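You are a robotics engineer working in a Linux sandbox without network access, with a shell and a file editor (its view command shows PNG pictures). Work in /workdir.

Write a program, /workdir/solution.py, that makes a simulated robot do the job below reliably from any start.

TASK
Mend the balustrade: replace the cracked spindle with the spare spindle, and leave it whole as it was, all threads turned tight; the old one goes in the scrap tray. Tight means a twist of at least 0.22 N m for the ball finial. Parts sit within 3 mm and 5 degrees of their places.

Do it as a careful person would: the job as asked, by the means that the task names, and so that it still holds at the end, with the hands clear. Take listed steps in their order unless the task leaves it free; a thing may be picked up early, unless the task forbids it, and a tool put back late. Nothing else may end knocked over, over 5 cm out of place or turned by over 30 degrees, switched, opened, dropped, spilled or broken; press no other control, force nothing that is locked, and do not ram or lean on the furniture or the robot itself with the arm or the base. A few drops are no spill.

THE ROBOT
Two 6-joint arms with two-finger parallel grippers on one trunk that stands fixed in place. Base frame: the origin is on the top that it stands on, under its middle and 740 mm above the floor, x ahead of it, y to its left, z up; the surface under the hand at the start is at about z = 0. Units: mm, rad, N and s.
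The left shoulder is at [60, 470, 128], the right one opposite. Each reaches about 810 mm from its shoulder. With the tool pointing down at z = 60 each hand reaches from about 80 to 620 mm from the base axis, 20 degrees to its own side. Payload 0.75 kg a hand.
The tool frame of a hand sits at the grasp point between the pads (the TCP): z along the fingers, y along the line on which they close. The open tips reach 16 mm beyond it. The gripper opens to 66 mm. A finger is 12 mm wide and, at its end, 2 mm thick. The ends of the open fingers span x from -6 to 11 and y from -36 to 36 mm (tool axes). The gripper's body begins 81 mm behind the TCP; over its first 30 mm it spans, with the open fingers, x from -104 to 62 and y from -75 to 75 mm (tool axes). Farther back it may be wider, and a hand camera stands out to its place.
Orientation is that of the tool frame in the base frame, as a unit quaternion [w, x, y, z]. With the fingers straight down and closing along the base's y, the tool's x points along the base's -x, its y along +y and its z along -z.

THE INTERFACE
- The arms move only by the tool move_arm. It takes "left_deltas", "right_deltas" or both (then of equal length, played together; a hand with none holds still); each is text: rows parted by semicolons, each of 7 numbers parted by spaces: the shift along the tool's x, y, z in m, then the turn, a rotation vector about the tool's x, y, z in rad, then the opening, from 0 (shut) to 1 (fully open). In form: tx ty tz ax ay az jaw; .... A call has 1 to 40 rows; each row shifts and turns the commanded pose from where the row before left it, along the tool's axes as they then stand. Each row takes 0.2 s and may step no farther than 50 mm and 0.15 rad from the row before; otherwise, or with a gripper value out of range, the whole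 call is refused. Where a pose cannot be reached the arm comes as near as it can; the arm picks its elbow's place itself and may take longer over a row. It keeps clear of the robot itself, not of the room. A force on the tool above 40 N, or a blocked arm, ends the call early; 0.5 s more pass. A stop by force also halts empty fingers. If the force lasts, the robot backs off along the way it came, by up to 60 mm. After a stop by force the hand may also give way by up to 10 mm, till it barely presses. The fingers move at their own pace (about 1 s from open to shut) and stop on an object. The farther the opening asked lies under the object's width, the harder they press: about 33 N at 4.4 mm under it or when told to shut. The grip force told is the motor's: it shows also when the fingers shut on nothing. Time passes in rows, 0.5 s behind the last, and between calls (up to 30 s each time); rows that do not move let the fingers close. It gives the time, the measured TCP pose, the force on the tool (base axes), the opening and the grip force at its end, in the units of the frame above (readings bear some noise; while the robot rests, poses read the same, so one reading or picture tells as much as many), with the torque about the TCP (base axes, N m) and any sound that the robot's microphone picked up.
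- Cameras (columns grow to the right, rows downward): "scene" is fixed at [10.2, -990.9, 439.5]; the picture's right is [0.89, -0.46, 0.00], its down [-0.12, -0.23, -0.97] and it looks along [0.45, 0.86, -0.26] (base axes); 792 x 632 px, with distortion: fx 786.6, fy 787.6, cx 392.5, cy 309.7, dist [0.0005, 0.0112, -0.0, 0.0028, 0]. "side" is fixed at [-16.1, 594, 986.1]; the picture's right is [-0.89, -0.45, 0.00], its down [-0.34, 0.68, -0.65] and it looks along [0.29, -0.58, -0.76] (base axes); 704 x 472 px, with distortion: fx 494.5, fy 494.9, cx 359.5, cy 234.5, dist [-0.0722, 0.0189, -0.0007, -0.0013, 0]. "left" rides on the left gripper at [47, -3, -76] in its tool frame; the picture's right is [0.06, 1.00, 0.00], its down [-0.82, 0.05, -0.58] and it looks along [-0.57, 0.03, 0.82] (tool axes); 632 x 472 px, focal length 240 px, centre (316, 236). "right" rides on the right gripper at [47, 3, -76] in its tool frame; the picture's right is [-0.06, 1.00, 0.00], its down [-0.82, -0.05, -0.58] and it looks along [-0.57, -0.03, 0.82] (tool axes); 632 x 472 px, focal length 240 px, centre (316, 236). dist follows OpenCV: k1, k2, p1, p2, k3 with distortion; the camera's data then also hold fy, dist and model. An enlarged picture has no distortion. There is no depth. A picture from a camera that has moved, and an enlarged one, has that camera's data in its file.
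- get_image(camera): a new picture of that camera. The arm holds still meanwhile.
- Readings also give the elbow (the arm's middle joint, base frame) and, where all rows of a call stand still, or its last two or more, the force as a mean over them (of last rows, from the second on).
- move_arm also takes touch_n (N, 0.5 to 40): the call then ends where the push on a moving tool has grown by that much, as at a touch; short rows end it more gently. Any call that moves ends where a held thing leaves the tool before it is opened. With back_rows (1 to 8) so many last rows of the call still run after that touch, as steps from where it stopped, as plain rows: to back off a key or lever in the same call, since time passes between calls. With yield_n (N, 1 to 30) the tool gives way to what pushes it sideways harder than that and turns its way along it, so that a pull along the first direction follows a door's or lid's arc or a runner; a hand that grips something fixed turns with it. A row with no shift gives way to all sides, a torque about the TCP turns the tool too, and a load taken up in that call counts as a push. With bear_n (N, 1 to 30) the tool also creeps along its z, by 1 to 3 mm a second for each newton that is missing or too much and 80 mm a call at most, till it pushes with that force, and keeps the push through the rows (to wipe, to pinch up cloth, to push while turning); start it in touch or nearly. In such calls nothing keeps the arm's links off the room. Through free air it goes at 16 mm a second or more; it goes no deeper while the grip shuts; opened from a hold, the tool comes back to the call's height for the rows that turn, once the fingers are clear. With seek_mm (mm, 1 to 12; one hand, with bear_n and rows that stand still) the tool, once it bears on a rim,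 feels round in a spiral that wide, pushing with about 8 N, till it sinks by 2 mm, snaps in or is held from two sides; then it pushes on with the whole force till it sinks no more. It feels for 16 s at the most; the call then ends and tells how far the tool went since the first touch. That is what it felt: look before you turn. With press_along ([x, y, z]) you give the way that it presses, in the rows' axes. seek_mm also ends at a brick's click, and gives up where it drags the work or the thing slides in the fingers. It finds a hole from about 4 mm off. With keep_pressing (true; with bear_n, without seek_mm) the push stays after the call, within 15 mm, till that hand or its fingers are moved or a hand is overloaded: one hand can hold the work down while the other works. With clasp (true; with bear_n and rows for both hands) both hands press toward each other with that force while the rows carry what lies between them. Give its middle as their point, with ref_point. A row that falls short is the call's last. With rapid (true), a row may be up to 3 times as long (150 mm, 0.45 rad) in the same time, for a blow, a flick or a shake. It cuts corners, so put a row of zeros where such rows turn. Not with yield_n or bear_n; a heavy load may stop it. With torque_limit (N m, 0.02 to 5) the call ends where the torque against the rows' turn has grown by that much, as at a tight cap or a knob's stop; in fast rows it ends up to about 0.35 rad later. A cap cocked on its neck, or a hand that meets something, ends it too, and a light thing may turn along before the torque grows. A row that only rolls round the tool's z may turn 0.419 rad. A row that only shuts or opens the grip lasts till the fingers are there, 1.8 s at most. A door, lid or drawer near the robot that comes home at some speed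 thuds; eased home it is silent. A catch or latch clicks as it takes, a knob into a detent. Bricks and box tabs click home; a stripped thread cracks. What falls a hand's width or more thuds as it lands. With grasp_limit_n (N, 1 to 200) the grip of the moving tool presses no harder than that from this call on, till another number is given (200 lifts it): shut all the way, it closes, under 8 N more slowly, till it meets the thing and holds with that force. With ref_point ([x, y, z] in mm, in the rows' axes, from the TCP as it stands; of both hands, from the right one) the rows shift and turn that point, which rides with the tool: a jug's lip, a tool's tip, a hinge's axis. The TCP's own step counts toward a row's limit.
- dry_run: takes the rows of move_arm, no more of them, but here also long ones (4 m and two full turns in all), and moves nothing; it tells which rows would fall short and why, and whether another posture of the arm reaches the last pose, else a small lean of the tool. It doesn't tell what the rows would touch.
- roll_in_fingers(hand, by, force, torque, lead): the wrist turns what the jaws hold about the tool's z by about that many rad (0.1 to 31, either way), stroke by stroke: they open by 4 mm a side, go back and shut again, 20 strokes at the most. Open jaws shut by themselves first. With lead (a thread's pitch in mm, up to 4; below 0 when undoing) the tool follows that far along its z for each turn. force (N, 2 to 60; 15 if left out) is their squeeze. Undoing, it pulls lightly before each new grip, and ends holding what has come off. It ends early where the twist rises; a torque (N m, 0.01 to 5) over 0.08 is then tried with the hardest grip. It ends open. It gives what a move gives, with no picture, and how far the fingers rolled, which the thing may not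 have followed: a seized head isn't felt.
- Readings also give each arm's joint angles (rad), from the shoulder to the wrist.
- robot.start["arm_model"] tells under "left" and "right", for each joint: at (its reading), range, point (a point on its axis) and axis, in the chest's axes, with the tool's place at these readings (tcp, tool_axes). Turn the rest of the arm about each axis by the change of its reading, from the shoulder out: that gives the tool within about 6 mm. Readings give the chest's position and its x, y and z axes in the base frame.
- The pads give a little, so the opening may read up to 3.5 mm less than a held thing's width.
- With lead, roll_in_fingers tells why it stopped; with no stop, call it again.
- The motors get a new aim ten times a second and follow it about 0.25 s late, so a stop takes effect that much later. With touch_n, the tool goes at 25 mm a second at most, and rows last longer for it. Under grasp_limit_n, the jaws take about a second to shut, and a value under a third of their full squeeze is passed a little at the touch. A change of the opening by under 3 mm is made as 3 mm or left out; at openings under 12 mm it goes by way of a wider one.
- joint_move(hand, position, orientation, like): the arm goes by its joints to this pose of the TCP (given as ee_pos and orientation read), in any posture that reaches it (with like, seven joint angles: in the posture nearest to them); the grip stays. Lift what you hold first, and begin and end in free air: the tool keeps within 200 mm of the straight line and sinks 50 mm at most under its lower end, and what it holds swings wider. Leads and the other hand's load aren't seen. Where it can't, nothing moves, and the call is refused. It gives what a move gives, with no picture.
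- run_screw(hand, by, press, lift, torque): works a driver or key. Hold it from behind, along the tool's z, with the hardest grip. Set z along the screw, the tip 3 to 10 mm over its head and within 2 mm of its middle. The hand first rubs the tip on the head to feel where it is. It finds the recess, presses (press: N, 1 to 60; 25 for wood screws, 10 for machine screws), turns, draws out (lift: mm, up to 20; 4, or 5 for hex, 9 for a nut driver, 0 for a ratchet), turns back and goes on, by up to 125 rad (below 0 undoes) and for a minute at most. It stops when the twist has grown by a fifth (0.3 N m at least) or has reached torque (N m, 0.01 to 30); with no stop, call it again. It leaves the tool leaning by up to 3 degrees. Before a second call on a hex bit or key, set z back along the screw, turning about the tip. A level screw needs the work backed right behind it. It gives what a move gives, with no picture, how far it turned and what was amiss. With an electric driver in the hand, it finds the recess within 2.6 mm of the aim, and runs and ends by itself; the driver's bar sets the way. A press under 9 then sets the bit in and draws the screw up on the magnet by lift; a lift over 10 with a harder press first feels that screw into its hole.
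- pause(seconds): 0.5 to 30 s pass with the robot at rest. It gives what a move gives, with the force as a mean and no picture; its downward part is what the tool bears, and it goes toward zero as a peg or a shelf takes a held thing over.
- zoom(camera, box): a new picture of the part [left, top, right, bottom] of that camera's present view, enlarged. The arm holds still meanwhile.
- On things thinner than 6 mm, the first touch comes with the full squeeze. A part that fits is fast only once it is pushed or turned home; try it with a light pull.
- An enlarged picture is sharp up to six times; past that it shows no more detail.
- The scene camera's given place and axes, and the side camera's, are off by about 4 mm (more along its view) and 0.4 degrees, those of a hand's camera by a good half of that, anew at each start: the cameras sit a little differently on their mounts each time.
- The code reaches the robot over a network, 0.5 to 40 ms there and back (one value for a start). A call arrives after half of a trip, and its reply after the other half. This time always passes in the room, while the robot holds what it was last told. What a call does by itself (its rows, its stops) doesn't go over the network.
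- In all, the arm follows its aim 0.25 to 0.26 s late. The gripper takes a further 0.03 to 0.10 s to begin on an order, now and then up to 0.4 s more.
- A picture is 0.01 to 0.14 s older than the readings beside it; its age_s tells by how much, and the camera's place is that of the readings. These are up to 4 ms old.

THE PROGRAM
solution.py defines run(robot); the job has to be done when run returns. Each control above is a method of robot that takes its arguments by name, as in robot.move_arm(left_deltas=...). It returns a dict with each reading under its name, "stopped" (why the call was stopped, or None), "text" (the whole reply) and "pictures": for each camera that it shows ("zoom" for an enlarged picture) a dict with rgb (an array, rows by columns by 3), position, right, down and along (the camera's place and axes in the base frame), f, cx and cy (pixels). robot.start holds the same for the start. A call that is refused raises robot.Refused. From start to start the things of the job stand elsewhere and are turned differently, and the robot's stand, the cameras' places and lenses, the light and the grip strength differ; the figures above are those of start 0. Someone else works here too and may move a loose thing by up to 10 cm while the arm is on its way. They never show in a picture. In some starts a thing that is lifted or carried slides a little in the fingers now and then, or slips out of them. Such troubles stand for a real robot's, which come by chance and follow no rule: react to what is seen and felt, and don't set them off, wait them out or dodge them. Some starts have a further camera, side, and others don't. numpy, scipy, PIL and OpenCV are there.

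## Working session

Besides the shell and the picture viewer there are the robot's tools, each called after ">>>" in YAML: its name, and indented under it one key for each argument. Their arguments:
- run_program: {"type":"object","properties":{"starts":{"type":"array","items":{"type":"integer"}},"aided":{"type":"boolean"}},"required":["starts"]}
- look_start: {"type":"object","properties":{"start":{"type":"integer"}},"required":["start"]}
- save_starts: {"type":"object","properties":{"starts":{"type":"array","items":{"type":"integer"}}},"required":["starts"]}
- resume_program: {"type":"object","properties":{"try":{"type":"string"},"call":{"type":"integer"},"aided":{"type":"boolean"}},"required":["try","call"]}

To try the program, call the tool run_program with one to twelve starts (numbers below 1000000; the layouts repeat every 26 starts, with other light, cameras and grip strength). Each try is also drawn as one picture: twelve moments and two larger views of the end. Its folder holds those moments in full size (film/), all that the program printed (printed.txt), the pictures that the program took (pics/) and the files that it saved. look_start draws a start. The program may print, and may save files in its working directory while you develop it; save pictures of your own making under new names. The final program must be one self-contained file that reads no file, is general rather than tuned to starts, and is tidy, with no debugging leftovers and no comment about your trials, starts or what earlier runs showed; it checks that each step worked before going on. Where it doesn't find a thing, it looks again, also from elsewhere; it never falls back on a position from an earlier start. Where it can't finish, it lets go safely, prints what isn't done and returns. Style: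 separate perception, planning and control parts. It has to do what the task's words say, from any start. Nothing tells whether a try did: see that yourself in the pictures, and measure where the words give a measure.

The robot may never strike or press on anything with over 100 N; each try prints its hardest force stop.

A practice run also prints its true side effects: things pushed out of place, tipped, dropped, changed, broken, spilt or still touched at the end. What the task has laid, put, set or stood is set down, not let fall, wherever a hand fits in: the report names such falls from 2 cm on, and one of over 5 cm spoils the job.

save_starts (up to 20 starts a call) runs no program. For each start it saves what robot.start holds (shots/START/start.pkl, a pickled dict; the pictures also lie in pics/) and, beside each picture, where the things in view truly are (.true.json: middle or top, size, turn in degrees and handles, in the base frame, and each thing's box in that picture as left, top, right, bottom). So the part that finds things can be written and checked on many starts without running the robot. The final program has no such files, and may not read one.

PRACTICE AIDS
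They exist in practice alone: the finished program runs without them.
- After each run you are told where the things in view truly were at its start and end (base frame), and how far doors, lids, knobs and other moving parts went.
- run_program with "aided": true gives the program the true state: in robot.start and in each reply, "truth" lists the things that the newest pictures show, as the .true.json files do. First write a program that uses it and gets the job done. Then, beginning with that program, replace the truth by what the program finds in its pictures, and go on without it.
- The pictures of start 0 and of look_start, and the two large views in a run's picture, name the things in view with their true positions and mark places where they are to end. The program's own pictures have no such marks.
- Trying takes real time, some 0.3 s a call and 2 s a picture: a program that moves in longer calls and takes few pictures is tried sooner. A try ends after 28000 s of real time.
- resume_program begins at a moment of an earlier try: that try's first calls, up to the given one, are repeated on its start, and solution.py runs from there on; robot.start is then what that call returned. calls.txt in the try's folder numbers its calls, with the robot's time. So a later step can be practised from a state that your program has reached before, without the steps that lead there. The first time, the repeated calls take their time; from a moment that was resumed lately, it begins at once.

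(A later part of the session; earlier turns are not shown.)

```bash
cd /workdir && cat src/g_plan.py src/e_scene.py
```

```text
# ======================================================================================
# Planning: poses of the hand, routes and places to set things down
# ======================================================================================

HAND_POINTS = np.array([[x, y, z] for xs, ys, z in (((-6, 11), (-36, 0, 36), 16), ((-25, 25), (-68, 0, 68), -55),
                                                    ((-35, 0, 30, 62), (-75, -37, 0, 37, 75), -78),
                                                    ((-118, -90, -60), (-30, 0, 30), -95), ((-122,), (-30, 0, 30), -130))
                        for x in xs for y in ys], float)
FINGER_TIPS = np.array([[-2.1, 0, 16.5], [8.1, 0, 16.5], [-10, 0, -6], [14, 0, -14]])
TURNS = np.array([0, 40, -40, 80, -80, 120, -120, 160, -160]) * DEG


def hand_pose(position, facing, lean=0.0):
    """Fingers down, the camera looking along the heading `facing` and the fingers leaning that way too."""
    return frame(position, rot_z(facing) @ rot([0, -lean, 0]) @ np.diag([-1.0, 1.0, -1.0]))


def facing_of(pose):
    return np.arctan2(-pose[1, 0], -pose[0, 0])


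def raised(pose, height):
    return shifted(pose, UP * max(height - pose[2, 3], 0))


def backed(pose, distance):
    return pose @ frame((0, 0, -distance))


def upright(place, grip, facing):
    """The tool's pose that stands a held, round thing upright at a place."""
    tool = hand_pose((0, 0, 0), facing)
    tool = frame((0, 0, 0), turning((tool @ grip)[:3, 2], UP)) @ tool
    return shifted(tool, place - (tool @ grip)[:3, 3])


def swept_points(part=None, grip=np.eye(4)):
    """Points that outline the hand and its load, in the tool's frame."""
    if part is None:
        return HAND_POINTS
    corners = np.mgrid[:2, :2, :2].reshape(3, -1).T * np.ptp(part.hull, axis=0) + part.hull.min(0)
    ribs = [np.linspace(corners[a], corners[a | bit], 12) for a in range(8) for bit in (1, 2, 4) if not a & bit]
    return np.vstack([HAND_POINTS, apply(grip, np.vstack(ribs))])


def drawn_in(hand, pose):
    """The pose, or one a little nearer to the shoulder that the hand reaches."""
    back = -rot_z(hand.bearing(pose[:3, 3]))[:, 0]
    return next(filter(hand.reaches, (shifted(pose, shift * back) for shift in (0, 12, 24, 36))), pose)


def way_out(hand, pose, height, lane):
    """Two poses that lead from a pose up to a height and, where one is given, aside to a lane along the rail."""
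    top = raised(pose, height)
    if lane is None:
        return [top, top]
    aside = [lane - pose[0, 3], 0, 0]
    return [top if hand.reaches(top) else drawn_in(hand, shifted(pose, aside)), drawn_in(hand, shifted(top, aside))]


def route_cost(room, hand, poses):
    """What speaks against going through the poses: length, low stretches and crowding. Infinite for a collision."""
    way = [pose for start, end in zip(poses, poses[1:]) for pose in hand.line(start, end)]
    swept = np.array([apply(pose, swept_points(hand.load, hand.grip)) for pose in way])
    parts, unknown = room.clearances(swept)
    track = np.array(way)[:, :2, 3]
    under_way = np.min([np.linalg.norm(track - pose[:2, 3], axis=1) for pose in (poses[0], poses[-1])], 0) > 30
    if np.any(parts[under_way] < 3):
        return np.inf
    low = np.linalg.norm(np.diff(track, axis=0), axis=1) @ (swept[1:, :, 2].min(1) < 145)
    crowding = np.sum(3 * np.maximum(20 - parts, 0) ** 2 + np.maximum(24 - unknown, 0) ** 2)
    return crowding + 15 * len(way) + max(low - 60, 0)


def plan_route(room, hand, end):
    """Poses that lead up, across and to above the end, as low and short as leaves room all the way."""
    start, least, best = hand.pose, np.inf, None
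    for lift in np.arange(0, 330, 20.0):
        height = min(start[2, 3], end[2, 3]) + lift
        for lane in (None, -60, 60, -100, 100):
            poses = way_out(hand, start, height, lane) + way_out(hand, end, height, lane)[::-1]
            if hand.reaches(*(pose for pose in poses if not np.allclose(pose, start))):
                cost = route_cost(room, hand, [start, *poses, end]) + (0 if lane is None else 60)
                if cost < least:
                    least, best = cost, poses
        if least < 2 * lift + np.linalg.norm((end - start)[:2, 3]):
            break
    return best


def plan_lookout(room, hand, place, height, facing):
    """A pose to look at a place from: above it, or as near to that as the arm reaches with room around it."""
    points, back = swept_points(hand.load, hand.grip), -rot_z(hand.bearing(place))[:, 0]
    poses = [hand_pose(place * [1, 1, 0] + (height + lift) * UP + shift * back + [ahead, 0, 0], facing)
             for shift in range(0, 500, 20) for lift, ahead in ((0, 0), (50, 0), (0, 80), (100, 0))]
    return next((pose for pose in poses if hand.reaches(pose) and room.clearance(apply(pose, points)) > 15), hand.pose)


def plan_parking(room, hand, part, grip, near):
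    """The tool's pose for standing a held finial or rail on the table near a place, with room around it."""
    if isinstance(part, Rail):
        tools = [frame(axes=rot_z(heading(part.pose) + turn)) @ inverse(grip) for turn in TURNS / 2]
    else:
        tools = [upright(np.zeros(3), grip, hand.bearing(near) + turn) for turn in TURNS]
    points, places, options = swept_points(part, grip), room.free_places(), []
    places = places[np.linalg.norm((places - near)[:, :2], axis=1) < 400]
    for rank, tool in enumerate(tools):
        room_left = room.clearance(places[:, None] + apply(tool, points))
        score = np.minimum(room_left, 40) - 0.06 * np.linalg.norm((places - near)[:, :2], axis=1) - 1.5 * rank
        options += [(score[k], tool, places[k]) for k in np.flatnonzero(room_left > 10)]
    for _, tool, place in sorted(options, key=lambda option: -option[0]):
        if hand.reaches(shifted(tool, place), raised(shifted(tool, place), 230)):
            return shifted(tool, place)
    return None


def list_beds(room, hand, near, count=12):
    """Free stretches of the table in the hand's reach, the nearest first, as poses whose y runs along them."""
    places, line = room.free_places()[::3], np.outer(np.linspace(-70, 70, 8), [0, 1, 0])
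    beds = (frame(place, rot_z(turn)) for place in places[np.argsort(np.linalg.norm(places - near, axis=1))]
            for turn in (0, 90 * DEG))
    beds = (bed for bed in beds
            if room.clearance(apply(bed, line)) > 45 and hand.reaches(hand_pose(bed[:3, 3] + 200 * UP, 0)))
    return [bed for _, bed in zip(range(count), beds)]


def plan_laying(room, hand, beds):
    """Poses that set a held spindle's foot on one of the beds and then let it swing down flat along the bed's y."""
    foot = apply(hand.grip, -TENON * UP)
    length, backward = np.linalg.norm(foot), foot[0] > 0
    slant = np.clip(38 * DEG - np.arctan2(abs(foot[0]), foot[2]), 0, 34 * DEG)
    ends = [hand_pose(apply(bed, [0, side * offset, 18]), heading(bed) + side * (90 if backward else -90) * DEG,
                      -lean if backward else lean)
            for bed in beds for lean in (slant, slant / 2) for offset in (45, 32, 20) for side in (-1, 1)]
    end = roomiest(room, hand, ends, 110, HAND_POINTS[HAND_POINTS[:, 2] < -70])
    if end is None:
        return None
    ahead = rot_z(facing_of(end))[:, 0] * (1 if backward else -1)
    flat = np.arcsin(14 / length)
    steep = max(np.arcsin(-(end[:3, :3] @ foot)[2] / length), flat)
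    return [shifted(end, length * ((np.cos(slope) - np.cos(flat)) * ahead + (np.sin(slope) - np.sin(flat)) * UP))
            for slope in np.linspace(steep, flat, 6)]


def slanting_grasps(part, height, leans):
    """Poses that take a lying, round thing at a height along its axis, the fingers leaning toward its foot."""
    point, floor = apply(part.pose, height * UP), apply(part.pose, part.hull)[:, 2].min()
    footward = np.arctan2(-part.pose[1, 2], -part.pose[0, 2])
    poses = [hand_pose(point, footward + np.pi * (lean < 0), lean * DEG) for lean in leans]
    return [backed(pose, max(0, max(floor, 0) + 2 - apply(pose, FINGER_TIPS)[:, 2].min()) / -pose[2, 2]) for pose in poses]


def list_grasps(hand, part):
    """Poses of the hand that take a part, the best first."""
    bearing = hand.bearing(part.place)
    if isinstance(part, Rail):
        return [part.pose @ hand_pose(19.5 * UP, hand.inward() + turn) for turn in (0, np.pi)]
    if isinstance(part, Finial):
        if part.lies:
            return slanting_grasps(part, BALL_HEIGHT, (48, 42, -38))
        facings = [-np.sign(part.place[1]) * 90 * DEG] if part.seated else bearing + TURNS
        return [hand_pose(part.place + (BALL_HEIGHT + 2) * UP, facing) for facing in facings]
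    sound = part.shapes[0].stuff == 'pale'
    if part.lies:
        return slanting_grasps(part, COLLAR, (-32, 45, -25, 35) if sound else (-15, 15, -1, 0, 30, 45))
    collar = apply(part.pose, COLLAR * UP)
    straight = [hand_pose(collar + 2 * UP, bearing + turn) for turn in TURNS]
    return straight * sound + [backed(hand_pose(collar, bearing, lean * DEG), 4) for lean in range(14, 36, 2)]


def roomiest(room, hand, poses, hover=40.0, points=HAND_POINTS):
    """Of poses in the order of preference, one that the hand reaches with the most room around it."""
    poses = [pose for pose in poses if hand.reaches(pose, backed(pose, 40), shifted(pose, hover * UP))]
    scores = [min(room.clearance(apply(pose, points), 4), 35) - rank / len(poses) * 8 for rank, pose in enumerate(poses)]
    return poses[int(np.argmax(scores))] if poses else None


# ======================================================================================
# Perception: keeping track of the scene
# ======================================================================================


class Room:
    """A map of the table in the work frame: where bare top has been seen, and how tall things are elsewhere."""
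    CELL, REACH, TALL = 5.0, 750.0, 285.0
    LEVELS = np.array([0.0, 28.0, 46.0, 100.0, 150.0, 184.0])

    def __init__(self):
        line = spaced(-self.REACH, self.REACH, self.CELL)
        self.spots = np.stack([*np.meshgrid(line, line), np.zeros((len(line), len(line)))], -1)
        self.bare = np.zeros(self.spots.shape[:2], bool)
        self.to_parts = self.to_unknown = None

    def learn(self, sight):
        near = np.linalg.norm(self.spots - sight.camera[:3, 3], axis=-1) < 2 * sight.camera[2, 3]
        self.bare[near] |= sight.likeness('table', self.spots[near]) > 0.3

    def cells(self, points):
        return np.clip((points[..., :2] + self.REACH) / self.CELL, 0, len(self.bare) - 1).astype(np.int32)

    def cover(self, points, margin):
        mask, outline = np.zeros(self.bare.shape, np.uint8), cv2.convexHull(self.cells(points))
        cv2.fillConvexPoly(mask, outline, 1)
        return cv2.polylines(mask, [outline], True, 1, 1 + int(2 * margin / self.CELL)) > 0

    def furnish(self, bodies, keep_out):
        """Work out how far each cell is from unknown ground and, level by level, from any taller part."""
        unknown = cv2.morphologyEx(np.uint8(~self.bare), cv2.MORPH_OPEN, np.ones((4, 4), np.uint8)) > 0
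        heights = np.zeros(unknown.shape)
        for hull in (apply(body.pose, shape.hull()) for body in bodies for shape in body.shapes):
            heights = np.maximum(heights, self.cover(hull, 0) * hull[:, 2].max())
            shade = unknown & self.cover(hull, 25)
            heights, unknown = np.maximum(heights, 10 * shade), unknown & ~shade
        for hull in keep_out:
            unknown |= self.cover(hull, 0)
        maps = [cv2.distanceTransform(np.uint8(free), cv2.DIST_L2, 5)
                for free in (~unknown, *(heights <= level for level in self.LEVELS))]
        maps = np.minimum(maps, len(heights)) * self.CELL
        self.to_unknown, self.to_parts = maps[0], maps[1:]

    def clearances(self, points, headroom=10.0):
        """The least level distance of each set of points from parts, and from unknown ground, which counts as tall."""
        column, row = np.moveaxis(self.cells(points), -1, 0)
        level = np.maximum(np.searchsorted(self.LEVELS, points[..., 2] - headroom) - 1, 0)
        unknown = np.where(points[..., 2] > self.TALL + headroom, np.inf, self.to_unknown[row, column])
        return self.to_parts[level, row, column].min(-1), unknown.min(-1)

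    def clearance(self, points, headroom=10.0):
        return np.minimum(*self.clearances(points, headroom))

    def free_places(self):
        return self.spots[::2, ::2][np.minimum(self.to_parts[0], self.to_unknown)[::2, ::2] > 25]


def is_home(part):
    """Whether both ends of a seated part are where they belong."""
    ends = [[0, y, 0] for y in POSTS] if isinstance(part, Rail) else np.zeros((1, 3))
    miss = np.abs(apply(part.pose, ends) - apply(part.seat, ends))
    return bool(np.all(miss < [2.5, 2.5, 4 if isinstance(part, Spindle) else 2])
                and np.allclose(part.seat[:3, 3], part.home[:3, 3]))


class Scene:
    """What is known about the parts, kept up to date from the hands' pictures."""

    def __init__(self):
        self.frame = Part('balustrade', FRAME, seated=True)
        self.rail = Rail('rail', RAIL, frame((0, 0, POST_TOP)), seated=True)
        self.finials = [Finial('finial', FINIAL, frame((0, y, RAIL_TOP)), seated=True) for y in POSTS]
        self.spindles = [Spindle('spindle', spindle('pale'), frame((0, y, BASE_TOP)), seated=True) for y in SEATS]
        self.spare, self.cracked = Spindle('spare spindle', spindle('pale')), None
        self.block = Container('block with the spare', BLOCK + spindle('pale', BLOCK_TOP), np.pi / 2)
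        self.tray = Container('tray', TRAY, np.pi)
        self.parts = [self.frame, self.rail, *self.finials, *self.spindles]
        for part in self.spindles:
            part.measured = False
        self.room, self.keep_out = Room(), []

    def others(self, *left_out):
        return [part for part in self.parts if part not in left_out]

    def add(self, part):
        self.parts = self.others(part) + [part]

    def lose(self, part):
        part.seated, part.measured, part.dropped = False, False, True
        self.parts = self.others(part)

    def room_without(self, part, reserved=()):
        self.room.furnish([*self.others(part), *reserved], self.keep_out)
        return self.room

    def place_tool(self, hand, view, reading):
        """Find where a picture was taken from, and let the arm learn from it."""
        expected = hand.calibration.true(reading)
        tool, covariance, fit = locate_tool(view, hand.mount, expected, hand.calibration.doubt(reading), self.parts)
        if fit.share < 0.5 or fit.matched < 60:
            return expected
        hand.calibration.learn(reading, tool, covariance)
        return tool

    def sight(self, hand, view, tool):
        sight = Sight(view, tool @ hand.mount, hand.table)
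        self.room.learn(sight)
        return sight

    def look(self, hand):
        view = hand.snap()
        hide_fingers(view, hand.mount, hand.gap)
        return self.sight(hand, view, self.place_tool(hand, view, hand.reading))

    def tie(self, hand, shots):
        """From a first round of (view, reading), learn the hand's camera and where the balustrade stands."""
        hand.mount = fit_mount([view for view, _ in shots], CAMERA_MOUNTS[hand.side], hand.gap)[0]
        for view, _ in shots:
            hide_fingers(view, hand.mount, hand.gap)
        hand.table = table_tone([(view, reading @ hand.mount) for view, reading in shots])
        whole, guesses, fits = FRAME + [Box([0, 0, POST_TOP + 8], [32, 336, 16], 'wood')], [], []
        for k, (view, reading) in enumerate(shots):
            sight = Sight(view, reading @ hand.mount, hand.table)
            guesses += [(*found, k) for found in search(sight, whole, (270, 0), 300, np.eye(4), 2 * np.pi)]
        for _, pose, k in sorted(guesses, key=lambda guess: -guess[0])[:6]:
            view, reading = shots[k]
            tool, _, fit = locate_tool(view, hand.mount, inverse(pose) @ reading, np.diag(spread(10, 2) ** 2), self.parts)
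            fits.append((fit.matched * fit.share ** 2, k, tool))
        quality, k, tool = max(fits, key=lambda fit: fit[0], default=(0, 0, None))
        if quality < 60:
            return False
        axes = rot_z(heading(tool @ inverse(shots[k][1])))
        place = frame((tool[:3, 3] - axes @ shots[k][1][:3, 3]) * [1, 1, 0], axes)
        hand.calibration = Calibration(hand.kinematics, place)
        hand.calibration.learn(shots[k][1], tool, np.diag(spread(2, 0.5) ** 2))
        for view, reading in shots[k:] + shots[:k]:
            self.place_tool(hand, view, reading)
        self.keep_out = [apply(hand.calibration.base(), POST)]
        return True

    def match(self, sight, part, pose, spreads, reaches=(14, 8, 5, 3, 3), doubt=np.inf):
        """Fit a resting part from a guess at its pose. Gives the pose and its support.

        The support is 0 if the part is not there, or if its place stays more than `doubt` mm uncertain."""
        pivot = frame(part.middle, rot_z(heading(pose)))
        pose, fit = refine([sight], Body(part.shapes, pose), self.others(part), spreads, reaches, pivot)
        sure = np.all(np.sqrt(fit.covariance.diagonal()[:2]) * spreads[:2] < doubt)
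        return pose, fit.matched * fit.share if sure and fit.share > 0.55 and fit.matched >= 15 else 0

    def leeway(self, part, shift, turn):
        """How far a resting part may be from a guess: one that has fallen may lie askew."""
        if part.dropped:
            return spread((shift, shift, 2.5), (turn, 0 if isinstance(part, Rail) else turn, turn))
        return spread((shift, shift, 1.0), (0, 0, turn if part.stand[1] else 0))

    def settle_on(self, part, pose):
        """Take a measured pose as the part's, keeping track of which of its like ends is which."""
        if part.stand[1]:
            turn = heading(part.pose) - heading(pose)
            pose = pose @ frame(axes=rot_z(turn - wrapped(turn, part.stand[1])))
        part.pose = pose if part.dropped else shifted(pose, -pose[2, 3] * UP)
        self.add(part)

    def spot(self, sights, part, centre, radius):
        """Find a loose part near a place."""
        tall = [Body([shape], other.pose) for other in self.others(part) for shape in other.shapes
                if apply(other.pose, shape.hull())[:, 2].max() > 40]
        guesses = [(score, pose, sight) for sight in (sight.past(tall) for sight in sights) for rest in part.rests()
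                   for score, pose in search(sight, part.shapes, centre, radius, *rest) if score > 0.2]
        ends = [[0, y, 16] for y in POSTS] if isinstance(part, Rail) else np.zeros((0, 3))
        found = []
        for score, pose, sight in sorted(guesses, key=lambda guess: -guess[0])[:8]:
            pose, support = self.match(sight, part, pose, self.leeway(part, 8, 5), doubt=1.0)
            if support and sight.view.sees(sight.view.project(sight.camera, apply(pose, ends)), 25).all():
                found.append((score * support, pose))
        if found:
            self.settle_on(part, max(found, key=lambda option: option[0])[1])
        return bool(found)

    def spot_seated(self, sight, part):
        """Look whether a part sits in or on its seat, and measure how."""
        spreads = spread((1.5, 1.5, 5), (2, 1, 1) if isinstance(part, Rail) else 0)
        lifts = (0, 12, 24) if isinstance(part, Rail) else (0, 8)
        pose, support = max((self.match(sight, part, shifted(part.seat, lift * UP), spreads) for lift in lifts),
                            key=lambda option: option[1])
        if support:
            part.pose, part.seated, part.dropped = pose, True, False
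            self.add(part)
        return bool(support)

    def confirm(self, sight, part):
        """Check that a loose part is about where it is thought to be, and correct its place."""
        pose, support = self.match(sight, part, part.pose, self.leeway(part, 3, 2), (8, 5, 3, 3))
        if support:
            self.settle_on(part, pose)
        return bool(support)

    def refresh(self, sight, load):
        """Follow the loose parts in view, and tell whether one of them has been moved."""
        moved = False
        for part in self.others(load):
            before = part.place
            in_view = sight.view.sees(sight.view.project(sight.camera, apply(part.pose, part.hull))).mean() > 0.7
            near = np.linalg.norm((part.place - sight.camera[:3, 3])[:2]) < 300
            if in_view and near and not part.seated and not self.match(sight, part, part.pose, self.leeway(part, 3, 2))[1]:
                moved |= self.spot([sight], part, before, 130) and np.linalg.norm(part.place - before) > 8
        return moved

    def check_load(self, hand):
        """Measure how the load sits in the fingers; it may have slid or swung about the line on which they close."""
        sight, part = self.look(hand), hand.load
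        tool = sight.camera @ inverse(hand.mount)
        part.pose = tool @ hand.grip
        pivot = frame(inverse(hand.grip)[:3, 3], tool[:3, :3])
        spreads = {Finial: spread((3, 0.6, 2), 0), Rail: spread((3, 0.6, 2), (1, 3, 1)),
                   Spindle: spread((2, 0.6, 0.3), (1, 5, 0))}[type(part)]
        fits = [refine([sight], part, self.others(part), spreads, pivot=pivot)]
        if fits[0][1].share < 0.7:
            for swing in {Finial: [0], Rail: range(-40, 41, 8), Spindle: range(-104, 105, 8)}[type(part)]:
                swung = Body(part.shapes, tool @ frame(axes=rot([0, swing * DEG, 0])) @ hand.grip)
                fits.append(refine([sight], swung, self.others(part), spreads, (20, 12, 6, 3, 3), pivot))
        pose, fit = max(fits, key=lambda found: found[1].matched * found[1].share)
        if fit.share > 0.55 and fit.matched > 20:
            part.pose, hand.grip = pose, inverse(tool) @ pose
        return sight

    def greyness(self, sight, part):
        """From -2 for a sound, pale spindle to 2 for a weathered, cracked one."""
        points = apply(part.pose, np.outer(np.arange(20, 100, 4), UP))
        return np.mean(sight.likeness('grey', points) - sight.likeness('pale', points))
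```

```bash
cd /workdir && cat src/a_geom.py src/c_models.py src/d_search.py
```

```text
"""Mend the balustrade: swap the cracked spindle for the spare one.

The file has four parts: geometry, perception, planning and control, followed by the job itself.
Lengths are in mm and poses are 4 x 4 matrices in the robot's base frame unless stated otherwise.
"""
import numpy as np
import cv2
from scipy.spatial.transform import Rotation

# ======================================================================================
# Geometry
# ======================================================================================

UP = np.array([0.0, 0.0, 1.0])
DEG = np.pi / 180


def unit(v):
    v = np.asarray(v, float)
    return v / np.maximum(np.linalg.norm(v, axis=-1, keepdims=True), 1e-12)


def rot(vector):
    return cv2.Rodrigues(np.asarray(vector, float))[0]


def rot_z(angle):
    return rot([0, 0, angle])


def rotvec(matrix):
    return Rotation.from_matrix(matrix).as_rotvec()


def frame(position=(0, 0, 0), axes=None):
    pose = np.eye(4)
    pose[:3, 3] = position
    if axes is not None:
        pose[:3, :3] = axes
    return pose


def inverse(pose):
    return frame(-pose[:3, :3].T @ pose[:3, 3], pose[:3, :3].T)


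def apply(pose, points):
    return np.asarray(points, float) @ pose[:3, :3].T + pose[:3, 3]


def nudged(pose, step):
    """The pose shifted by step[:3] and turned about its origin by step[3:], in outer axes."""
    return frame(pose[:3, 3] + step[:3], rot(step[3:]) @ pose[:3, :3])


def shifted(pose, shift):
    return frame(pose[:3, 3] + shift, pose[:3, :3])


def difference(pose, other):
    """The step for which nudged(other, step) is pose."""
    return np.r_[pose[:3, 3] - other[:3, 3], rotvec(pose[:3, :3] @ other[:3, :3].T)]


def spread(shift, turn_degrees):
    """Six standard deviations of a pose."""
    return np.r_[np.broadcast_to(shift, 3), np.broadcast_to(turn_degrees, 3) * DEG]


def heading(pose):
    return np.arctan2(pose[1, 0], pose[0, 0])


def tilt(pose):
    return np.arccos(np.clip(pose[2, 2], -1, 1))


def wrapped(angle, period=2 * np.pi):
    return (angle + period / 2) % period - period / 2


def turning(start, end):
    """The least rotation that takes one direction to another."""
    start, end = unit(start), unit(end)
    axis = np.cross(start, end)
    if np.linalg.norm(axis) < 1e-9:
        return np.eye(3) if start @ end > 0 else rot(np.pi * unit(np.cross(start, [0.6, 0.8, 0.0])))
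    return rot(unit(axis) * np.arctan2(np.linalg.norm(axis), start @ end))


# ======================================================================================
# Perception: the gripper and the parts of the job
# ======================================================================================

CAMERA_MOUNTS = {'left': frame((47.4, -2.8, -76.7), rot((-0.4904, -0.4618, 1.4594))),
                 'right': frame((47.1, 2.9, -76.5), rot((-0.4691, -0.4979, 1.5748)))}
# Straight edges of the finger on the tool's +y side, from its gripping face: tip, far side, back.
FINGER_EDGES = np.array([[[5.8, 0.15, 16.4], [-1.2, 0.0, 15.95]],
                         [[-4.1, 0.66, 10.0], [-23.6, 6.06, -44.0]],
                         [[9.1, 4.5, 10.2], [15.45, 18.26, -21.2]]])
FINGER_HULLS = (np.array([[8.1, 0, 16.5], [-2.1, 0, 16.5], [8, 2, 16.5], [-29.7, 7.5, -61], [-25.7, 8, -71],
                          [22.3, 33, -55], [21.3, 6, -47]]),
                np.array([[x, y, z] for x, z in ((21.3, -46), (29.3, -49), (33.3, -56), (29.3, -69), (-20.7, -69))
                          for y in (6, 38)]))


def finger_points(points, side, gap):
    return points * [1, side, 1] + [0, side * gap / 2, 0]


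def hide_fingers(view, mount, gap):
    """Mark the pixels that the hand's own fingers cover."""
    for side in (-1, 1):
        for hull in FINGER_HULLS:
            pixels = view.project(mount, finger_points(hull, side, gap))
            cv2.fillConvexPoly(view.blind, cv2.convexHull(np.round(pixels).astype(np.int32)), 1)
    view.blind = cv2.dilate(view.blind, np.ones((5, 5), np.uint8))


def fit_mount(views, mount, gap):
    """Where a hand's camera truly sits on its tool, from the edges of the fingers."""
    scale = spread(2.2, 0.2)

    def edges(view, camera, _):
        points, ahead, inside = [], [], []
        for side in (-1, 1):
            for start, end in FINGER_EDGES:
                share = spaced(0, 1, 1.2 / np.linalg.norm(end - start))[:, None]
                points.append(finger_points(start + share * (end - start), side, gap))
                ahead.append(finger_points(start + (share + 0.01) * (end - start), side, gap))
                inside.append(finger_points(np.tile([6, 4, -10], (len(share), 1)), side, gap))
        pixels, ahead, inside = (view.project(camera, np.vstack(p)) for p in (points, ahead, inside))
        across = unit(ahead - pixels)[:, ::-1] * [1, -1]
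        across *= np.sign(np.sum(across * (pixels - inside), 1))[:, None]
        return np.zeros(len(pixels), int), np.vstack(points), pixels, across, np.tile([0, 0, -0.8], (len(pixels), 1))

    def layout(values):
        return [nudged(mount, values * scale)] * len(views), [Body([], np.eye(4))]

    fit = fit_outlines(views, layout, 6, (30, 14, 6, 3, 3), edges=edges)
    return nudged(mount, fit.values * scale), fit



# The work frame lies on the table under the middle of the rail, with y along the rail.
BASE_TOP, POST_TOP, RAIL_TOP, STUD_TOP = 22.0, 122.0, 138.0, 148.0
POSTS, SEATS = (-145.0, 145.0), (-87.0, -29.0, 29.0, 87.0)
BALL_HEIGHT, BALL_RADIUS = 26.3, 17.1
TENON, COLLAR, BLOCK_TOP, TRAY_FLOOR = 13.0, 93.0, 26.0, 4.0
SPINDLE_PROFILE = [(-13, 5), (0, 5), (0, 10.5), (11, 10.5), (15, 6.5), (30, 11), (66, 6), (77, 6), (82, 9), (86, 6),
                   (88, 9.5), (99, 9.5), (99, 5), (108, 5), (111, 2.8)]

FRAME = [Box([20, 0, 11], [100, 350, 22], 'wood'),
         *(Box([24.8, y, 16.75], [48, 39, 33.5], 'pale') for y in (-184.8, 184.8)),
         *(Box([0, y, z], [27, 27, 22], 'wood', False) for y in POSTS for z in (33, 111)),
         *(Lathe([0, y, 0], [(44, 12), (100, 12)], 'wood', False) for y in POSTS),
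         *(Lathe([0, y, 0], [(POST_TOP, 4), (STUD_TOP, 4)], 'brass', False) for y in POSTS)]
RAIL = [Box([0, 0, 8], [32, 336, 16], 'wood'), *(Hole([0, y, 16], 5.55) for y in SEATS),
        *(Hole([0, y, 16], 4.55) for y in POSTS)]
FINIAL = [Ball([0, 0, BALL_HEIGHT], BALL_RADIUS, 'dark'), Lathe([0, 0, 0], [(0, 13.3), (8, 13.3), (10, 11)], 'dark')]
BLOCK = [Box([0, 0, 13], [70, 70, 26], 'pale')]
TRAY = [Box([0, 0, 2], [120, 200, 4], 'red'),
        *(Box([x, 0, 16.5], [3, 200, 33], 'red') for x in (-58.5, 58.5)),
        *(Box([0, y, 16.5], [120, 3, 33], 'red') for y in (-98.5, 98.5))]
# The ground under the robot's own post, which leans back from the origin of its base frame.
POST = np.array([[x, y, 0] for x in (-405, 45) for y in (-45, 45)])


def spindle(stuff, foot=0.0):
    return [Lathe([0, 0, foot], SPINDLE_PROFILE, stuff)]


def lying(middle, height, slope):
    """The pose of a round thing that lies on its side."""
    return frame((0, -middle, height), rot([(slope - 90) * DEG, 0, 0]))


class Part(Body):
    """A thing of the job, with what is known of its state.

    `stand` and `falls` are its ways to rest on a level top, as (pose, the turn after which its looks repeat).
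    A part is seated while a hole or a stud holds it in place; `seat` is where that is or last was."""
    stand, falls, width = (np.eye(4), 0.0), (), 0.0

    def __init__(self, name, shapes, home=np.eye(4), seated=False):
        super().__init__(shapes, home, measured=seated)
        self.name, self.home, self.seat = name, home, home
        self.seated, self.dropped = seated, False

    @property
    def place(self):
        return self.pose[:3, 3]

    @property
    def hull(self):
        return np.vstack([shape.hull() for shape in self.shapes])

    @property
    def middle(self):
        return (self.hull.min(0) + self.hull.max(0)) / 2

    @property
    def lies(self):
        return tilt(self.pose) > 45 * DEG

    def rests(self):
        if not self.dropped:
            return [self.stand]
        return [(shifted(pose, level * UP), period) for pose, period in self.falls for level in (0, BASE_TOP)]


class Container(Part):
    def __init__(self, name, shapes, period):
        super().__init__(name, shapes)
        self.stand = (np.eye(4), period)


class Rail(Part):
    stand, width = (np.eye(4), np.pi), 32.0
    falls = (stand,)


class Finial(Part):
    falls, width = (Part.stand, (lying(21, 13.1, 9), 2 * np.pi)), 34.0


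class Spindle(Part):
    falls, width = ((lying(49, 10.5, 0), 2 * np.pi),), 19.0


# ======================================================================================
# Perception: finding things by their colour
# ======================================================================================

# Tones relative to the table's. Each stuff's tones lie along a line, from where it is lit to where it is in shade.
STUFF_TONES = {'table': ((0, 0, 0.1), (0, -0.03, -0.45)),
               'wood': ((0.65, -0.25, 0.1), (0.8, -0.55, -0.7)),
               'dark': ((0.51, -0.13, -0.45), (0.64, -0.4, -1.1)),
               'pale': ((0.39, -0.22, 0.35), (0.49, -0.4, -0.2)),
               'grey': ((0.34, -0.09, -0.05), (0.38, -0.18, -0.7)),
               'red': ((0.74, -0.07, 0.1), (1.45, -0.22, -0.8))}
TONE_NOISE = np.array([0.04, 0.04, 0.22])


def table_tone(sights):
    """The commonest tone on the level in front of the robot; the cameras are given in its base frame."""
    spots = np.mgrid[80:450:6, -450:450:6, 0:1].reshape(3, -1).T
    found = []
    for view, camera in sights:
        pixels = view.project(camera, spots)
        found.append(tones(view.colours(pixels[view.sees(pixels)])))
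    found = np.vstack(found)
    counts, *bins = np.histogram2d(found[:, 0], found[:, 1], 40, [(-1, 1), (-1, 1)])
    peak = [edges[k] + 0.025 for edges, k in zip(bins, np.unravel_index(counts.argmax(), counts.shape))]
    return np.median(found[np.linalg.norm(found[:, :2] - peak, axis=1) < 0.12], 0)


class Sight:
    """A view with its camera's pose in the work frame. What the given bodies cover in it tells nothing."""

    def __init__(self, view, camera, table, covers=()):
        self.view, self.camera, self.table = view, camera, table
        self.hidden, self.maps = view.blind | view.silhouette(camera, covers), {}

    def past(self, covers):
        return Sight(self.view, self.camera, self.table, covers)

    def likeness(self, stuff, points):
        """At each point, from -1 (something else shows there) over 0 (out of view) to 1 (this stuff shows)."""
        if stuff not in self.maps:
            lit, shaded = STUFF_TONES[stuff] / TONE_NOISE
            offset = (tones(cv2.GaussianBlur(self.view.rgb, (0, 0), 0.8)) - self.table) / TONE_NOISE - lit
            share = np.clip(offset @ (shaded - lit) / np.sum((shaded - lit) ** 2), 0, 1)
            square = np.sum((offset - share[..., None] * (shaded - lit)) ** 2, -1)
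            self.maps[stuff] = np.pad(np.where(self.hidden, 0, 2 / (1 + (square / 7) ** 2) - 1), 1)
        spot = np.clip(self.view.project(self.camera, points) + 1.5, 0, self.view.size + 1).astype(int)
        return self.maps[stuff][spot[..., 1], spot[..., 0]]


def top_samples(shapes, rest):
    """Points on and around the top of a resting thing, as (stuff, points, weight), and their spacing."""
    hull = apply(rest, np.vstack([shape.hull() for shape in shapes]))
    low, high = hull.min(0), hull.max(0)
    margin = 6 + 0.12 * min(high[:2] - low[:2])
    step = np.sqrt(np.prod(high[:2] - low[:2] + 2 * margin) / 260)
    grid = np.array([[x, y, low[2]] for x in spaced(low[0] - margin, high[0] + margin, step)
                     for y in spaced(low[1] - margin, high[1] + margin, step)])
    eye = 1e4 * UP
    rays = unit(grid - eye)
    depth, stuff = first_hits(eye, rays, [Body(shapes, rest)])
    on, around = np.isfinite(depth), np.isinf(depth)
    samples = [(name, eye + rays[stuff == name] * depth[stuff == name, None], 0.6 / on.sum())
               for name in sorted(set(stuff[on]) & set(STUFF_TONES))]
    return samples + [('table', grid[around], 0.1 / around.sum()),
                      (shapes[0].stuff, grid[around], -0.3 / around.sum())], step


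def search(sight, shapes, centre, radius, rest, period, count=3):
    """The likeliest places of a resting thing, as (score up to 1, pose)."""
    samples, step = top_samples(shapes, rest)
    step = max(step, radius / 50)
    across = spaced(-radius, radius, step)
    places = np.stack([*np.meshgrid(across, across), np.zeros((len(across), len(across)))], -1).reshape(-1, 3)
    places = places[np.linalg.norm(places, axis=1) <= radius] + [*centre[:2], 0]
    stuff, points, _ = max(samples[:-2], key=lambda sample: len(sample[1]))
    core = points[np.argsort(np.linalg.norm(points[:, :2], axis=1))[:24:3]]
    likely = np.mean(sight.likeness(stuff, places[:, None] + core) > 0, axis=1)
    places = places[np.argsort(-likely)[:min(np.count_nonzero(likely), 900)]]
    turns = np.arange(0, max(period, 0.01), 7.5 * DEG)
    scores = np.array([sum(weight * sight.likeness(name, places[:, None] + points @ rot_z(turn).T).sum(1)
                           for name, points, weight in samples) for turn in turns])
    found = []
    for _ in range(count if len(places) else 0):
        k, n = np.unravel_index(scores.argmax(), scores.shape)
        found.append((scores[k, n], frame(places[n], rot_z(turns[k])) @ rest))
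        alike = np.abs(wrapped(turns - turns[k], period or 1)) < 0.8
        scores[np.ix_(alike, np.linalg.norm(places - places[n], axis=1) < 2.5 * step)] = -1
    return found


def refine(sights, body, others, spreads, reaches=(8, 5, 3, 3), pivot=np.eye(4)):
    """Fit one body's pose to the sights. It may move by the spreads along and about the axes of the pivot."""
    occluders = [Body(other.shapes, other.pose, False) for other in others]
    hinge = frame(apply(body.pose, pivot[:3, 3]), pivot[:3, :3])
    free = np.diag(spreads)[:, np.asarray(spreads) > 0]

    def placed(values):
        return hinge @ nudged(np.eye(4), free @ values) @ inverse(hinge) @ body.pose

    def layout(values):
        return [sight.camera for sight in sights], [Body(body.shapes, placed(values)), *occluders]

    fit = fit_outlines([sight.view for sight in sights], layout, free.shape[1], reaches)
    return placed(fit.values), fit


def locate_tool(view, mount, tool, doubt, bodies):
    """The tool's pose in the work frame from the bodies that are in place, with its covariance and the fit."""
    root = np.linalg.cholesky(2 * doubt + np.diag(spread(1.0, 0.3) ** 2))
    blur = view.f * (np.linalg.norm(root[:3]) / 250 + np.linalg.norm(root[3:]))
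    reaches = [reach for reach in (40, 25, 15, 8) if reach < 2.5 * blur] + [5, 3, 3]
    fit = fit_outlines([view], lambda values: ([nudged(tool, root @ values) @ mount], bodies), 6, reaches)
    return nudged(tool, root @ fit.values), root @ fit.covariance @ root.T, fit
```

```bash
cd /workdir && cat src/z_debug.py; cat show.sh; cat scan.py; cat fake.py; cat t1.py
```

```text
# ---- development only
import pickle, traceback, time as _time
np.set_printoptions(linewidth=220, suppress=True, precision=1)
_LOG = open('log.txt', 'w')
_S = dict(n=0, pics=0, truth=None, B=None, last=None)
def dbg(*a):
    print('[%d]' % _S['n'], *a, file=_LOG, flush=True)
_CPU = [(0, _time.process_time(), _time.time())]
def _f(P):
    return '%s rv%s' % (P[:3, 3], rotvec(P[:3, :3]) / DEG)
def _hp(P):
    return '%s face %.1f tilt %.1f' % (P[:3, 3], np.arctan2(-P[1, 0], -P[0, 0]) / DEG, np.arccos(min(1, -P[2, 2])) / DEG)
class _Proxy:
    def __init__(self, robot):
        self._r, self.start, self.Refused = robot, robot.start, robot.Refused
        if robot.start.get('truth'):
            _S['truth'] = robot.start['truth']
            t = [t for t in _S['truth'] if t['name'] == 'top rail']
            _S['B'] = np.array([*t[0]['centre'][:2], 0]) if t else None
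    def __getattr__(self, name):
        def call(**k):
            gap = _time.process_time() - _CPU[-1][1]; gap > 5 and dbg('  CPU %.0f s, wall %.0f' % (gap, _time.time() - _CPU[-1][2]))
            r = getattr(self._r, name)(**k); _S['n'] += 1; _CPU.append((gap, _time.process_time(), _time.time()))
            if r.get('truth'): _S['truth'] = r['truth']
            if 'time_s' in r: _S['last'] = r
            opts = {a: b for a, b in k.items() if 'deltas' not in a}
            lines = [l for l in r['text'].split('\n') if l and not l.startswith(('left', 'right', 'time_s', 'chest', 'truth', 'picture'))]
            if name not in ('move_arm', 'get_image', 'zoom') or r['stopped'] or set(opts) - {'grasp_limit_n', 'camera', 'box', 'torque_limit'} or 'sound' in r['text']:
                h = k.get('hand') or ('left' if 'left_deltas' in k else 'right')
                dbg('  CALL', name, opts, '|', ' '.join(lines)[:600], '| F', r.get(h + '_ft_force'), 'M', r.get(h + '_moment'), 'gap', r.get(h + '_finger_gap'), r.get(h + '_finger_force'))
            return r
        return call
def _truth(near=None, names=None):
    if _S['truth'] is None or _S['B'] is None: return ''
    T = [(np.array(t['centre']) - _S['B'], t) for t in _S['truth'] if 'centre' in t and (names is None or t['name'] in names)]
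    if near is not None: T = sorted(T, key=lambda a: np.linalg.norm(a[0] - near))[:1]
    return '; '.join('%s %s yaw %s tilt %s' % (t['name'], c, t.get('yaw'), t.get('tilt')) for c, t in T)
def _wrap(owner, name, after):
    fn = getattr(owner, name) if owner is not None else globals()[name]
    def w(*a, **k):
        n0 = _S['n']; out = fn(*a, **k); after(out, n0, *a, **k); return out
    if owner is None: globals()[name] = w
    else: setattr(owner, name, w)
def _overlay(view, camera, bodies, tag):
    im = view.rgb.clip(0, 255).astype('u1')[..., ::-1].copy(); im = cv2.resize(im, None, fx=2, fy=2, interpolation=cv2.INTER_CUBIC)
    try:
        o, l, p, a, w = expected_edges(view, camera, bodies); off, st = find_edges(view, p, a, w, 3)
        for q, f, s in zip(p, off, st):
            c = (0, 255, 0) if s > 0.3 and abs(f) < 1.2 else (0, 0, 255) if s > 0.3 else (255, 0, 255)
            cv2.circle(im, tuple(np.round((q * 2 + .5) * 8).astype(int)), 9, c, -1, cv2.LINE_AA, 3)
    except ValueError: pass
    cv2.imwrite('o%03d_%s.jpg' % (_S['n'], tag), im)
_SIGHTS = []
def _a_locate(out, n0, view, mount, tool, doubt, bodies):
    d = difference(out[0], tool)
    dbg('  locate', _hp(out[0]), 'corr', d[:3], d[3:] / DEG, 'n', out[2].matched, 'share %.2f' % out[2].share)
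_wrap(None, 'locate_tool', _a_locate)
def _a_look(out, n0, job, hand, *a, **k):
    _overlay(out.view, out.camera, job.parts, 'look')
    _SIGHTS.append((_S['n'], hand.side, out.view.rgb.astype('u1'), out.view.f, out.view.centre, out.camera, hand.mount, hand.gap, hand.table, _S['truth']))
_wrap(Scene, 'look', _a_look)
def _a_refine(out, n0, sights, body, others, *a, **k):
    d = difference(out[0], body.pose); c = np.vstack([s.hull() for s in body.shapes]); c = apply(out[0], (c.min(0) + c.max(0)) / 2)
    dbg('  refine', body.shapes[0].stuff, _f(out[0]), 'corr', d[:3], d[3:] / DEG, 'n', out[1].matched, 'share %.2f' % out[1].share, '| mid', c, _truth(c))
    _overlay(sights[0].view, sights[0].camera, [Body(body.shapes, out[0])] + [Body(o.shapes, o.pose, False) for o in others], 'fit_' + body.shapes[0].stuff)
_wrap(None, 'refine', _a_refine)
def _a_search(out, n0, sight, shapes, *a, **k):
    if out and out[0][0] > 0.15 and len(shapes) < 9: dbg('  search', shapes[0].stuff, ['%.2f %s %.0f' % (s, P[:3, 3], heading(P) / DEG) for s, P in out if s > 0.15])
_wrap(None, 'search', _a_search)
def _a_load(out, n0, scene, hand):
    p = hand.load; c = apply(p.pose, p.middle); d = difference(hand.grip, _S.get('grip', hand.grip))
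    dbg('  load', p.name.split()[0], _f(p.pose), 'corr', d[:3], d[3:] / DEG, 'mid', c, _truth(c)); _S['grip'] = hand.grip
_wrap(Scene, 'check_load', _a_load)
_wrap(Scene, 'greyness', lambda out, n0, *a: dbg('  greyness %.2f' % out))
for _n in ('spot', 'spot_seated', 'confirm'):
    _wrap(Scene, _n, lambda out, n0, scene, sight, p, *a, _n=_n: dbg('  ' + _n, p.name, out, _f(p.pose), 'tilt %.0f mid' % (tilt(p.pose) / DEG), apply(p.pose, p.middle), _truth(apply(p.pose, p.middle))))
_wrap(Arm, 'twist', lambda out, n0, arm, *a, **k: a[0] < 0 and dbg('  twisted', a, _hp(arm.pose), _S['last'][arm.side + '_ft_force'], _S['last'][arm.side + '_moment']))
_wrap(Arm, 'set_jaws', lambda out, n0, arm, *a, **k: False and dbg('  jaws', a, k, 'gap', arm.gap, _hp(arm.pose)))
def _trace(cls, names):
    for name in names:
        def make(fn, name):
            def w(*a, **k):
                dbg('>>', name, *[getattr(x, 'side', getattr(x, 'name', '')) for x in a[1:2]])
                try: return fn(*a, **k)
                except Trouble as e: dbg('TROUBLE in', name, e); raise
            return w
        setattr(cls, name, make(getattr(cls, name), name))
for _c in (Worker, Job):
    _trace(_c, [n for n, v in vars(_c).items() if callable(v) and not n.startswith('_') and n not in ('nearest_hands', 'employ', 'travel', 'rest', 'look_from', 'rail_hand', 'steps', 'regrip')])
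_move = Arm.move
def _logged_move(arm, *poses, **k):
    try: _move(arm, *poses, **k)
    finally:
        if arm.load and k.get('pace') == 4: dbg('    mv', _f(arm.load.pose), 'F', _S['last'][arm.side + '_ft_force'], 'want z %.1f' % (poses[-1] @ arm.grip)[2, 3])
Arm.move = _logged_move
def _a_route(out, n0, room, hand, end):
    if not out: return dbg('  no route', _hp(end))
    way = [p for a, b in zip([hand.pose, *out], [*out, end]) for p in hand.line(a, b)]
    pts = np.array([apply(p, swept_points(hand.load, hand.grip)) for p in way]); a, b = room.clearances(pts)
    mid = slice(2, -2) if len(way) > 6 else slice(None)
    dbg('  route', hand.side, ' '.join(dict.fromkeys(str(P[:3, 3].round().astype(int)) for P in out)), '->', _hp(end), 'room %.0f %.0f' % (a[mid].min(), min(b[mid].min(), 99)))
    if min(a[mid].min(), b[mid].min()) < 8:
        im = np.zeros((*room.bare.shape, 3), 'u1'); im[room.bare] = (60, 90, 30); im[room.to_unknown == 0] = (0, 0, 160)
        for k in range(len(room.LEVELS)): im[room.to_parts[k] == 0] = (50 + 40 * k,) * 3
        for p, x, y in zip(pts, a, b):
            c = room.cells(p); im[c[:, 1], c[:, 0]] = (0, 255, 255) if min(x, y) < 8 else (255, 120, 0)
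        cv2.imwrite('m%03d.png' % _S['n'], cv2.resize(im[::-1], None, fx=2, fy=2, interpolation=0))
_wrap(None, 'plan_route', _a_route)
_wrap(Hand, 'comes_up', lambda out, n0, hand: out and dbg('  comes up'))
_wrap(Hand, 'take', lambda out, n0, hand, part, *a: _S.update(grip=hand.grip) or dbg('  took', part.name, 'gap', hand.gap, 'grip', _f(hand.grip), hand.roughness) if part.place[2] < 100 or part.name != 'finial' else 0)
_run = run
def run(robot):
    try: _run(_Proxy(robot))
    except Exception:
        dbg(traceback.format_exc()); print(traceback.format_exc()[-200:])
    dbg('CPU total %.0f most %.0f' % (sum(c[0] for c in _CPU), max(c[0] for c in _CPU))); dbg('END', _truth()); cv2.imwrite('end.jpg', robot.get_image(camera='scene')['pictures']['scene']['rgb'][..., ::-1])
    pickle.dump(_SIGHTS, open('sights.pkl', 'wb'))
show () 
{ 
    awk -v a=$2 -v b=$3 '{n=substr($1,2)+0} n>=a&&n<=b' runs/$1/log.txt | grep -v -E "refine|search|locate|TROUBLE in (discard|pick|take)|>> (pick_up|recover|find)|twisted|  mv " | sed -E 's/ +/ /g; s/; the commanded pose is now the measured one//' | cut -c1-${4:-190};
    echo
}
import re,glob,sys,numpy as np
for run in sorted(glob.glob(f'runs/{sys.argv[1]}_start*'),key=lambda r:int(r.split('start')[1])):
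    L=open(run+'/log.txt').read().split('\n'); step=''; offers={}; notes=[]; prev=''; k=0
    for l in L:
        m=re.match(r'\[(\d+)\] >> (\w+)',l)
        if m:
            if m[2] in('fit_spare','fit_rail','fit_finial'): k+=1; step=m[2][-4:]+str(k)
            elif m[2] in ('take_off','discard'): step=m[2]
            if m[2]=='offer': offers[step]=offers.get(step,0)+1
        m=re.match(r'\[(\d+)\]\s+load (\S+).* corr \[(.*?)\] \[(.*?)\] (.*)',l) or (' locate ' in prev and re.match(r'\[(\d+)\]\s+refine (\w+).* corr \[(.*?)\] \[(.*?)\] (n \d+ share \S+)',l))
        if m:
            a=np.array(m[3].split(),float); b=np.array(m[4].split(),float)
            if np.abs(a).max()>2.5 or 2.5<np.abs(b).max()<100: notes.append(f'  [{m[1]}] {step} {m[2]} corr {a} {b} {m[5][:110]}')
        if 'CALL' in l and 'torque' not in l or 'TROUBLE' in l: notes.append('  '+l[:200])
        prev=l
    print(run.split('/')[1],offers); print('\n'.join(notes[:int(sys.argv[2]) if len(sys.argv)>2 else 6])) if notes else 0
import glob, pickle
exec(''.join(open(f).read() for f in sorted(glob.glob('/workdir/src/[a-y]_*.py'))))
np.set_printoptions(linewidth=200, suppress=True, precision=1)
import json
class R:
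    def __init__(s, k): s.start = pickle.load(open(f'/workdir/shots/{k}/start.pkl', 'rb'))
def truth(k):
    T = {}
    for f in glob.glob(f'/workdir/shots/{k}/**/*.true.json', recursive=True):
        j = json.load(open(f)); j = j if isinstance(j, list) else next(v for v in j.values() if isinstance(v, list))
        for t in j:
            if 'centre' in t: T[t['name']] = t
    return T
def world(k):
    job = Job(R(k)); T = truth(k); B = np.array([*T['top rail']['centre'][:2], 0.])
    for h in job.hands: h.calibration = Calibration(h.kinematics, frame(-B))
    s = job.scene; s.keep_out = [POST - B]
    s.tray.pose = frame((0, 345, 0)); s.add(s.tray)
    P = s.room.spots + B; s.room.bare[:] = (P[..., 0] > -200) & (P[..., 0] < 700) & (abs(P[..., 1]) < 700)
    for y in (470, -470): s.room.bare &= np.hypot(P[..., 0] - 60, P[..., 1] - y) > 110
    return job, B, T
def put(hand, pose): hand.reading = hand.aimed = hand.calibration.aim(pose)
def hp(P): return '%s face %.0f tilt %.0f' % (P[:3, 3], facing_of(P) / DEG, np.arccos(min(1, -P[2, 2])) / DEG)
exec(open('fake.py').read())
import time
for k in range(26):
    job, B, T = world(k); s = job.scene; h = job.hands[0]
    s.parts = s.others(s.rail, *s.finials); c = s.spindles[1]; c.shapes = spindle('grey')
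    g = roomiest(s.room_without(c), h, list_grasps(h, c))
    if g is None: print(k, B, 'no grasp'); continue
    h.load, h.grip = c, inverse(g) @ c.pose; put(h, shifted(g, 36 * UP))
    room = s.room_without(c); t = time.time()
    end = plan_lookout(room, h, s.tray.place, 215, h.bearing(s.tray.place))
    r = plan_route(room, h, end)
    arc = plan_laying(room, h, [shifted(s.tray.pose, 4 * UP)])
    print(k, B[:2], hp(g), r and ' '.join(dict.fromkeys(str(P[:3, 3].round().astype(int)) for P in r)), r and '%.0f' % route_cost(room, h, [h.pose, *r, end]), hp(arc[-1]), '%.1f s' % (time.time() - t))
```

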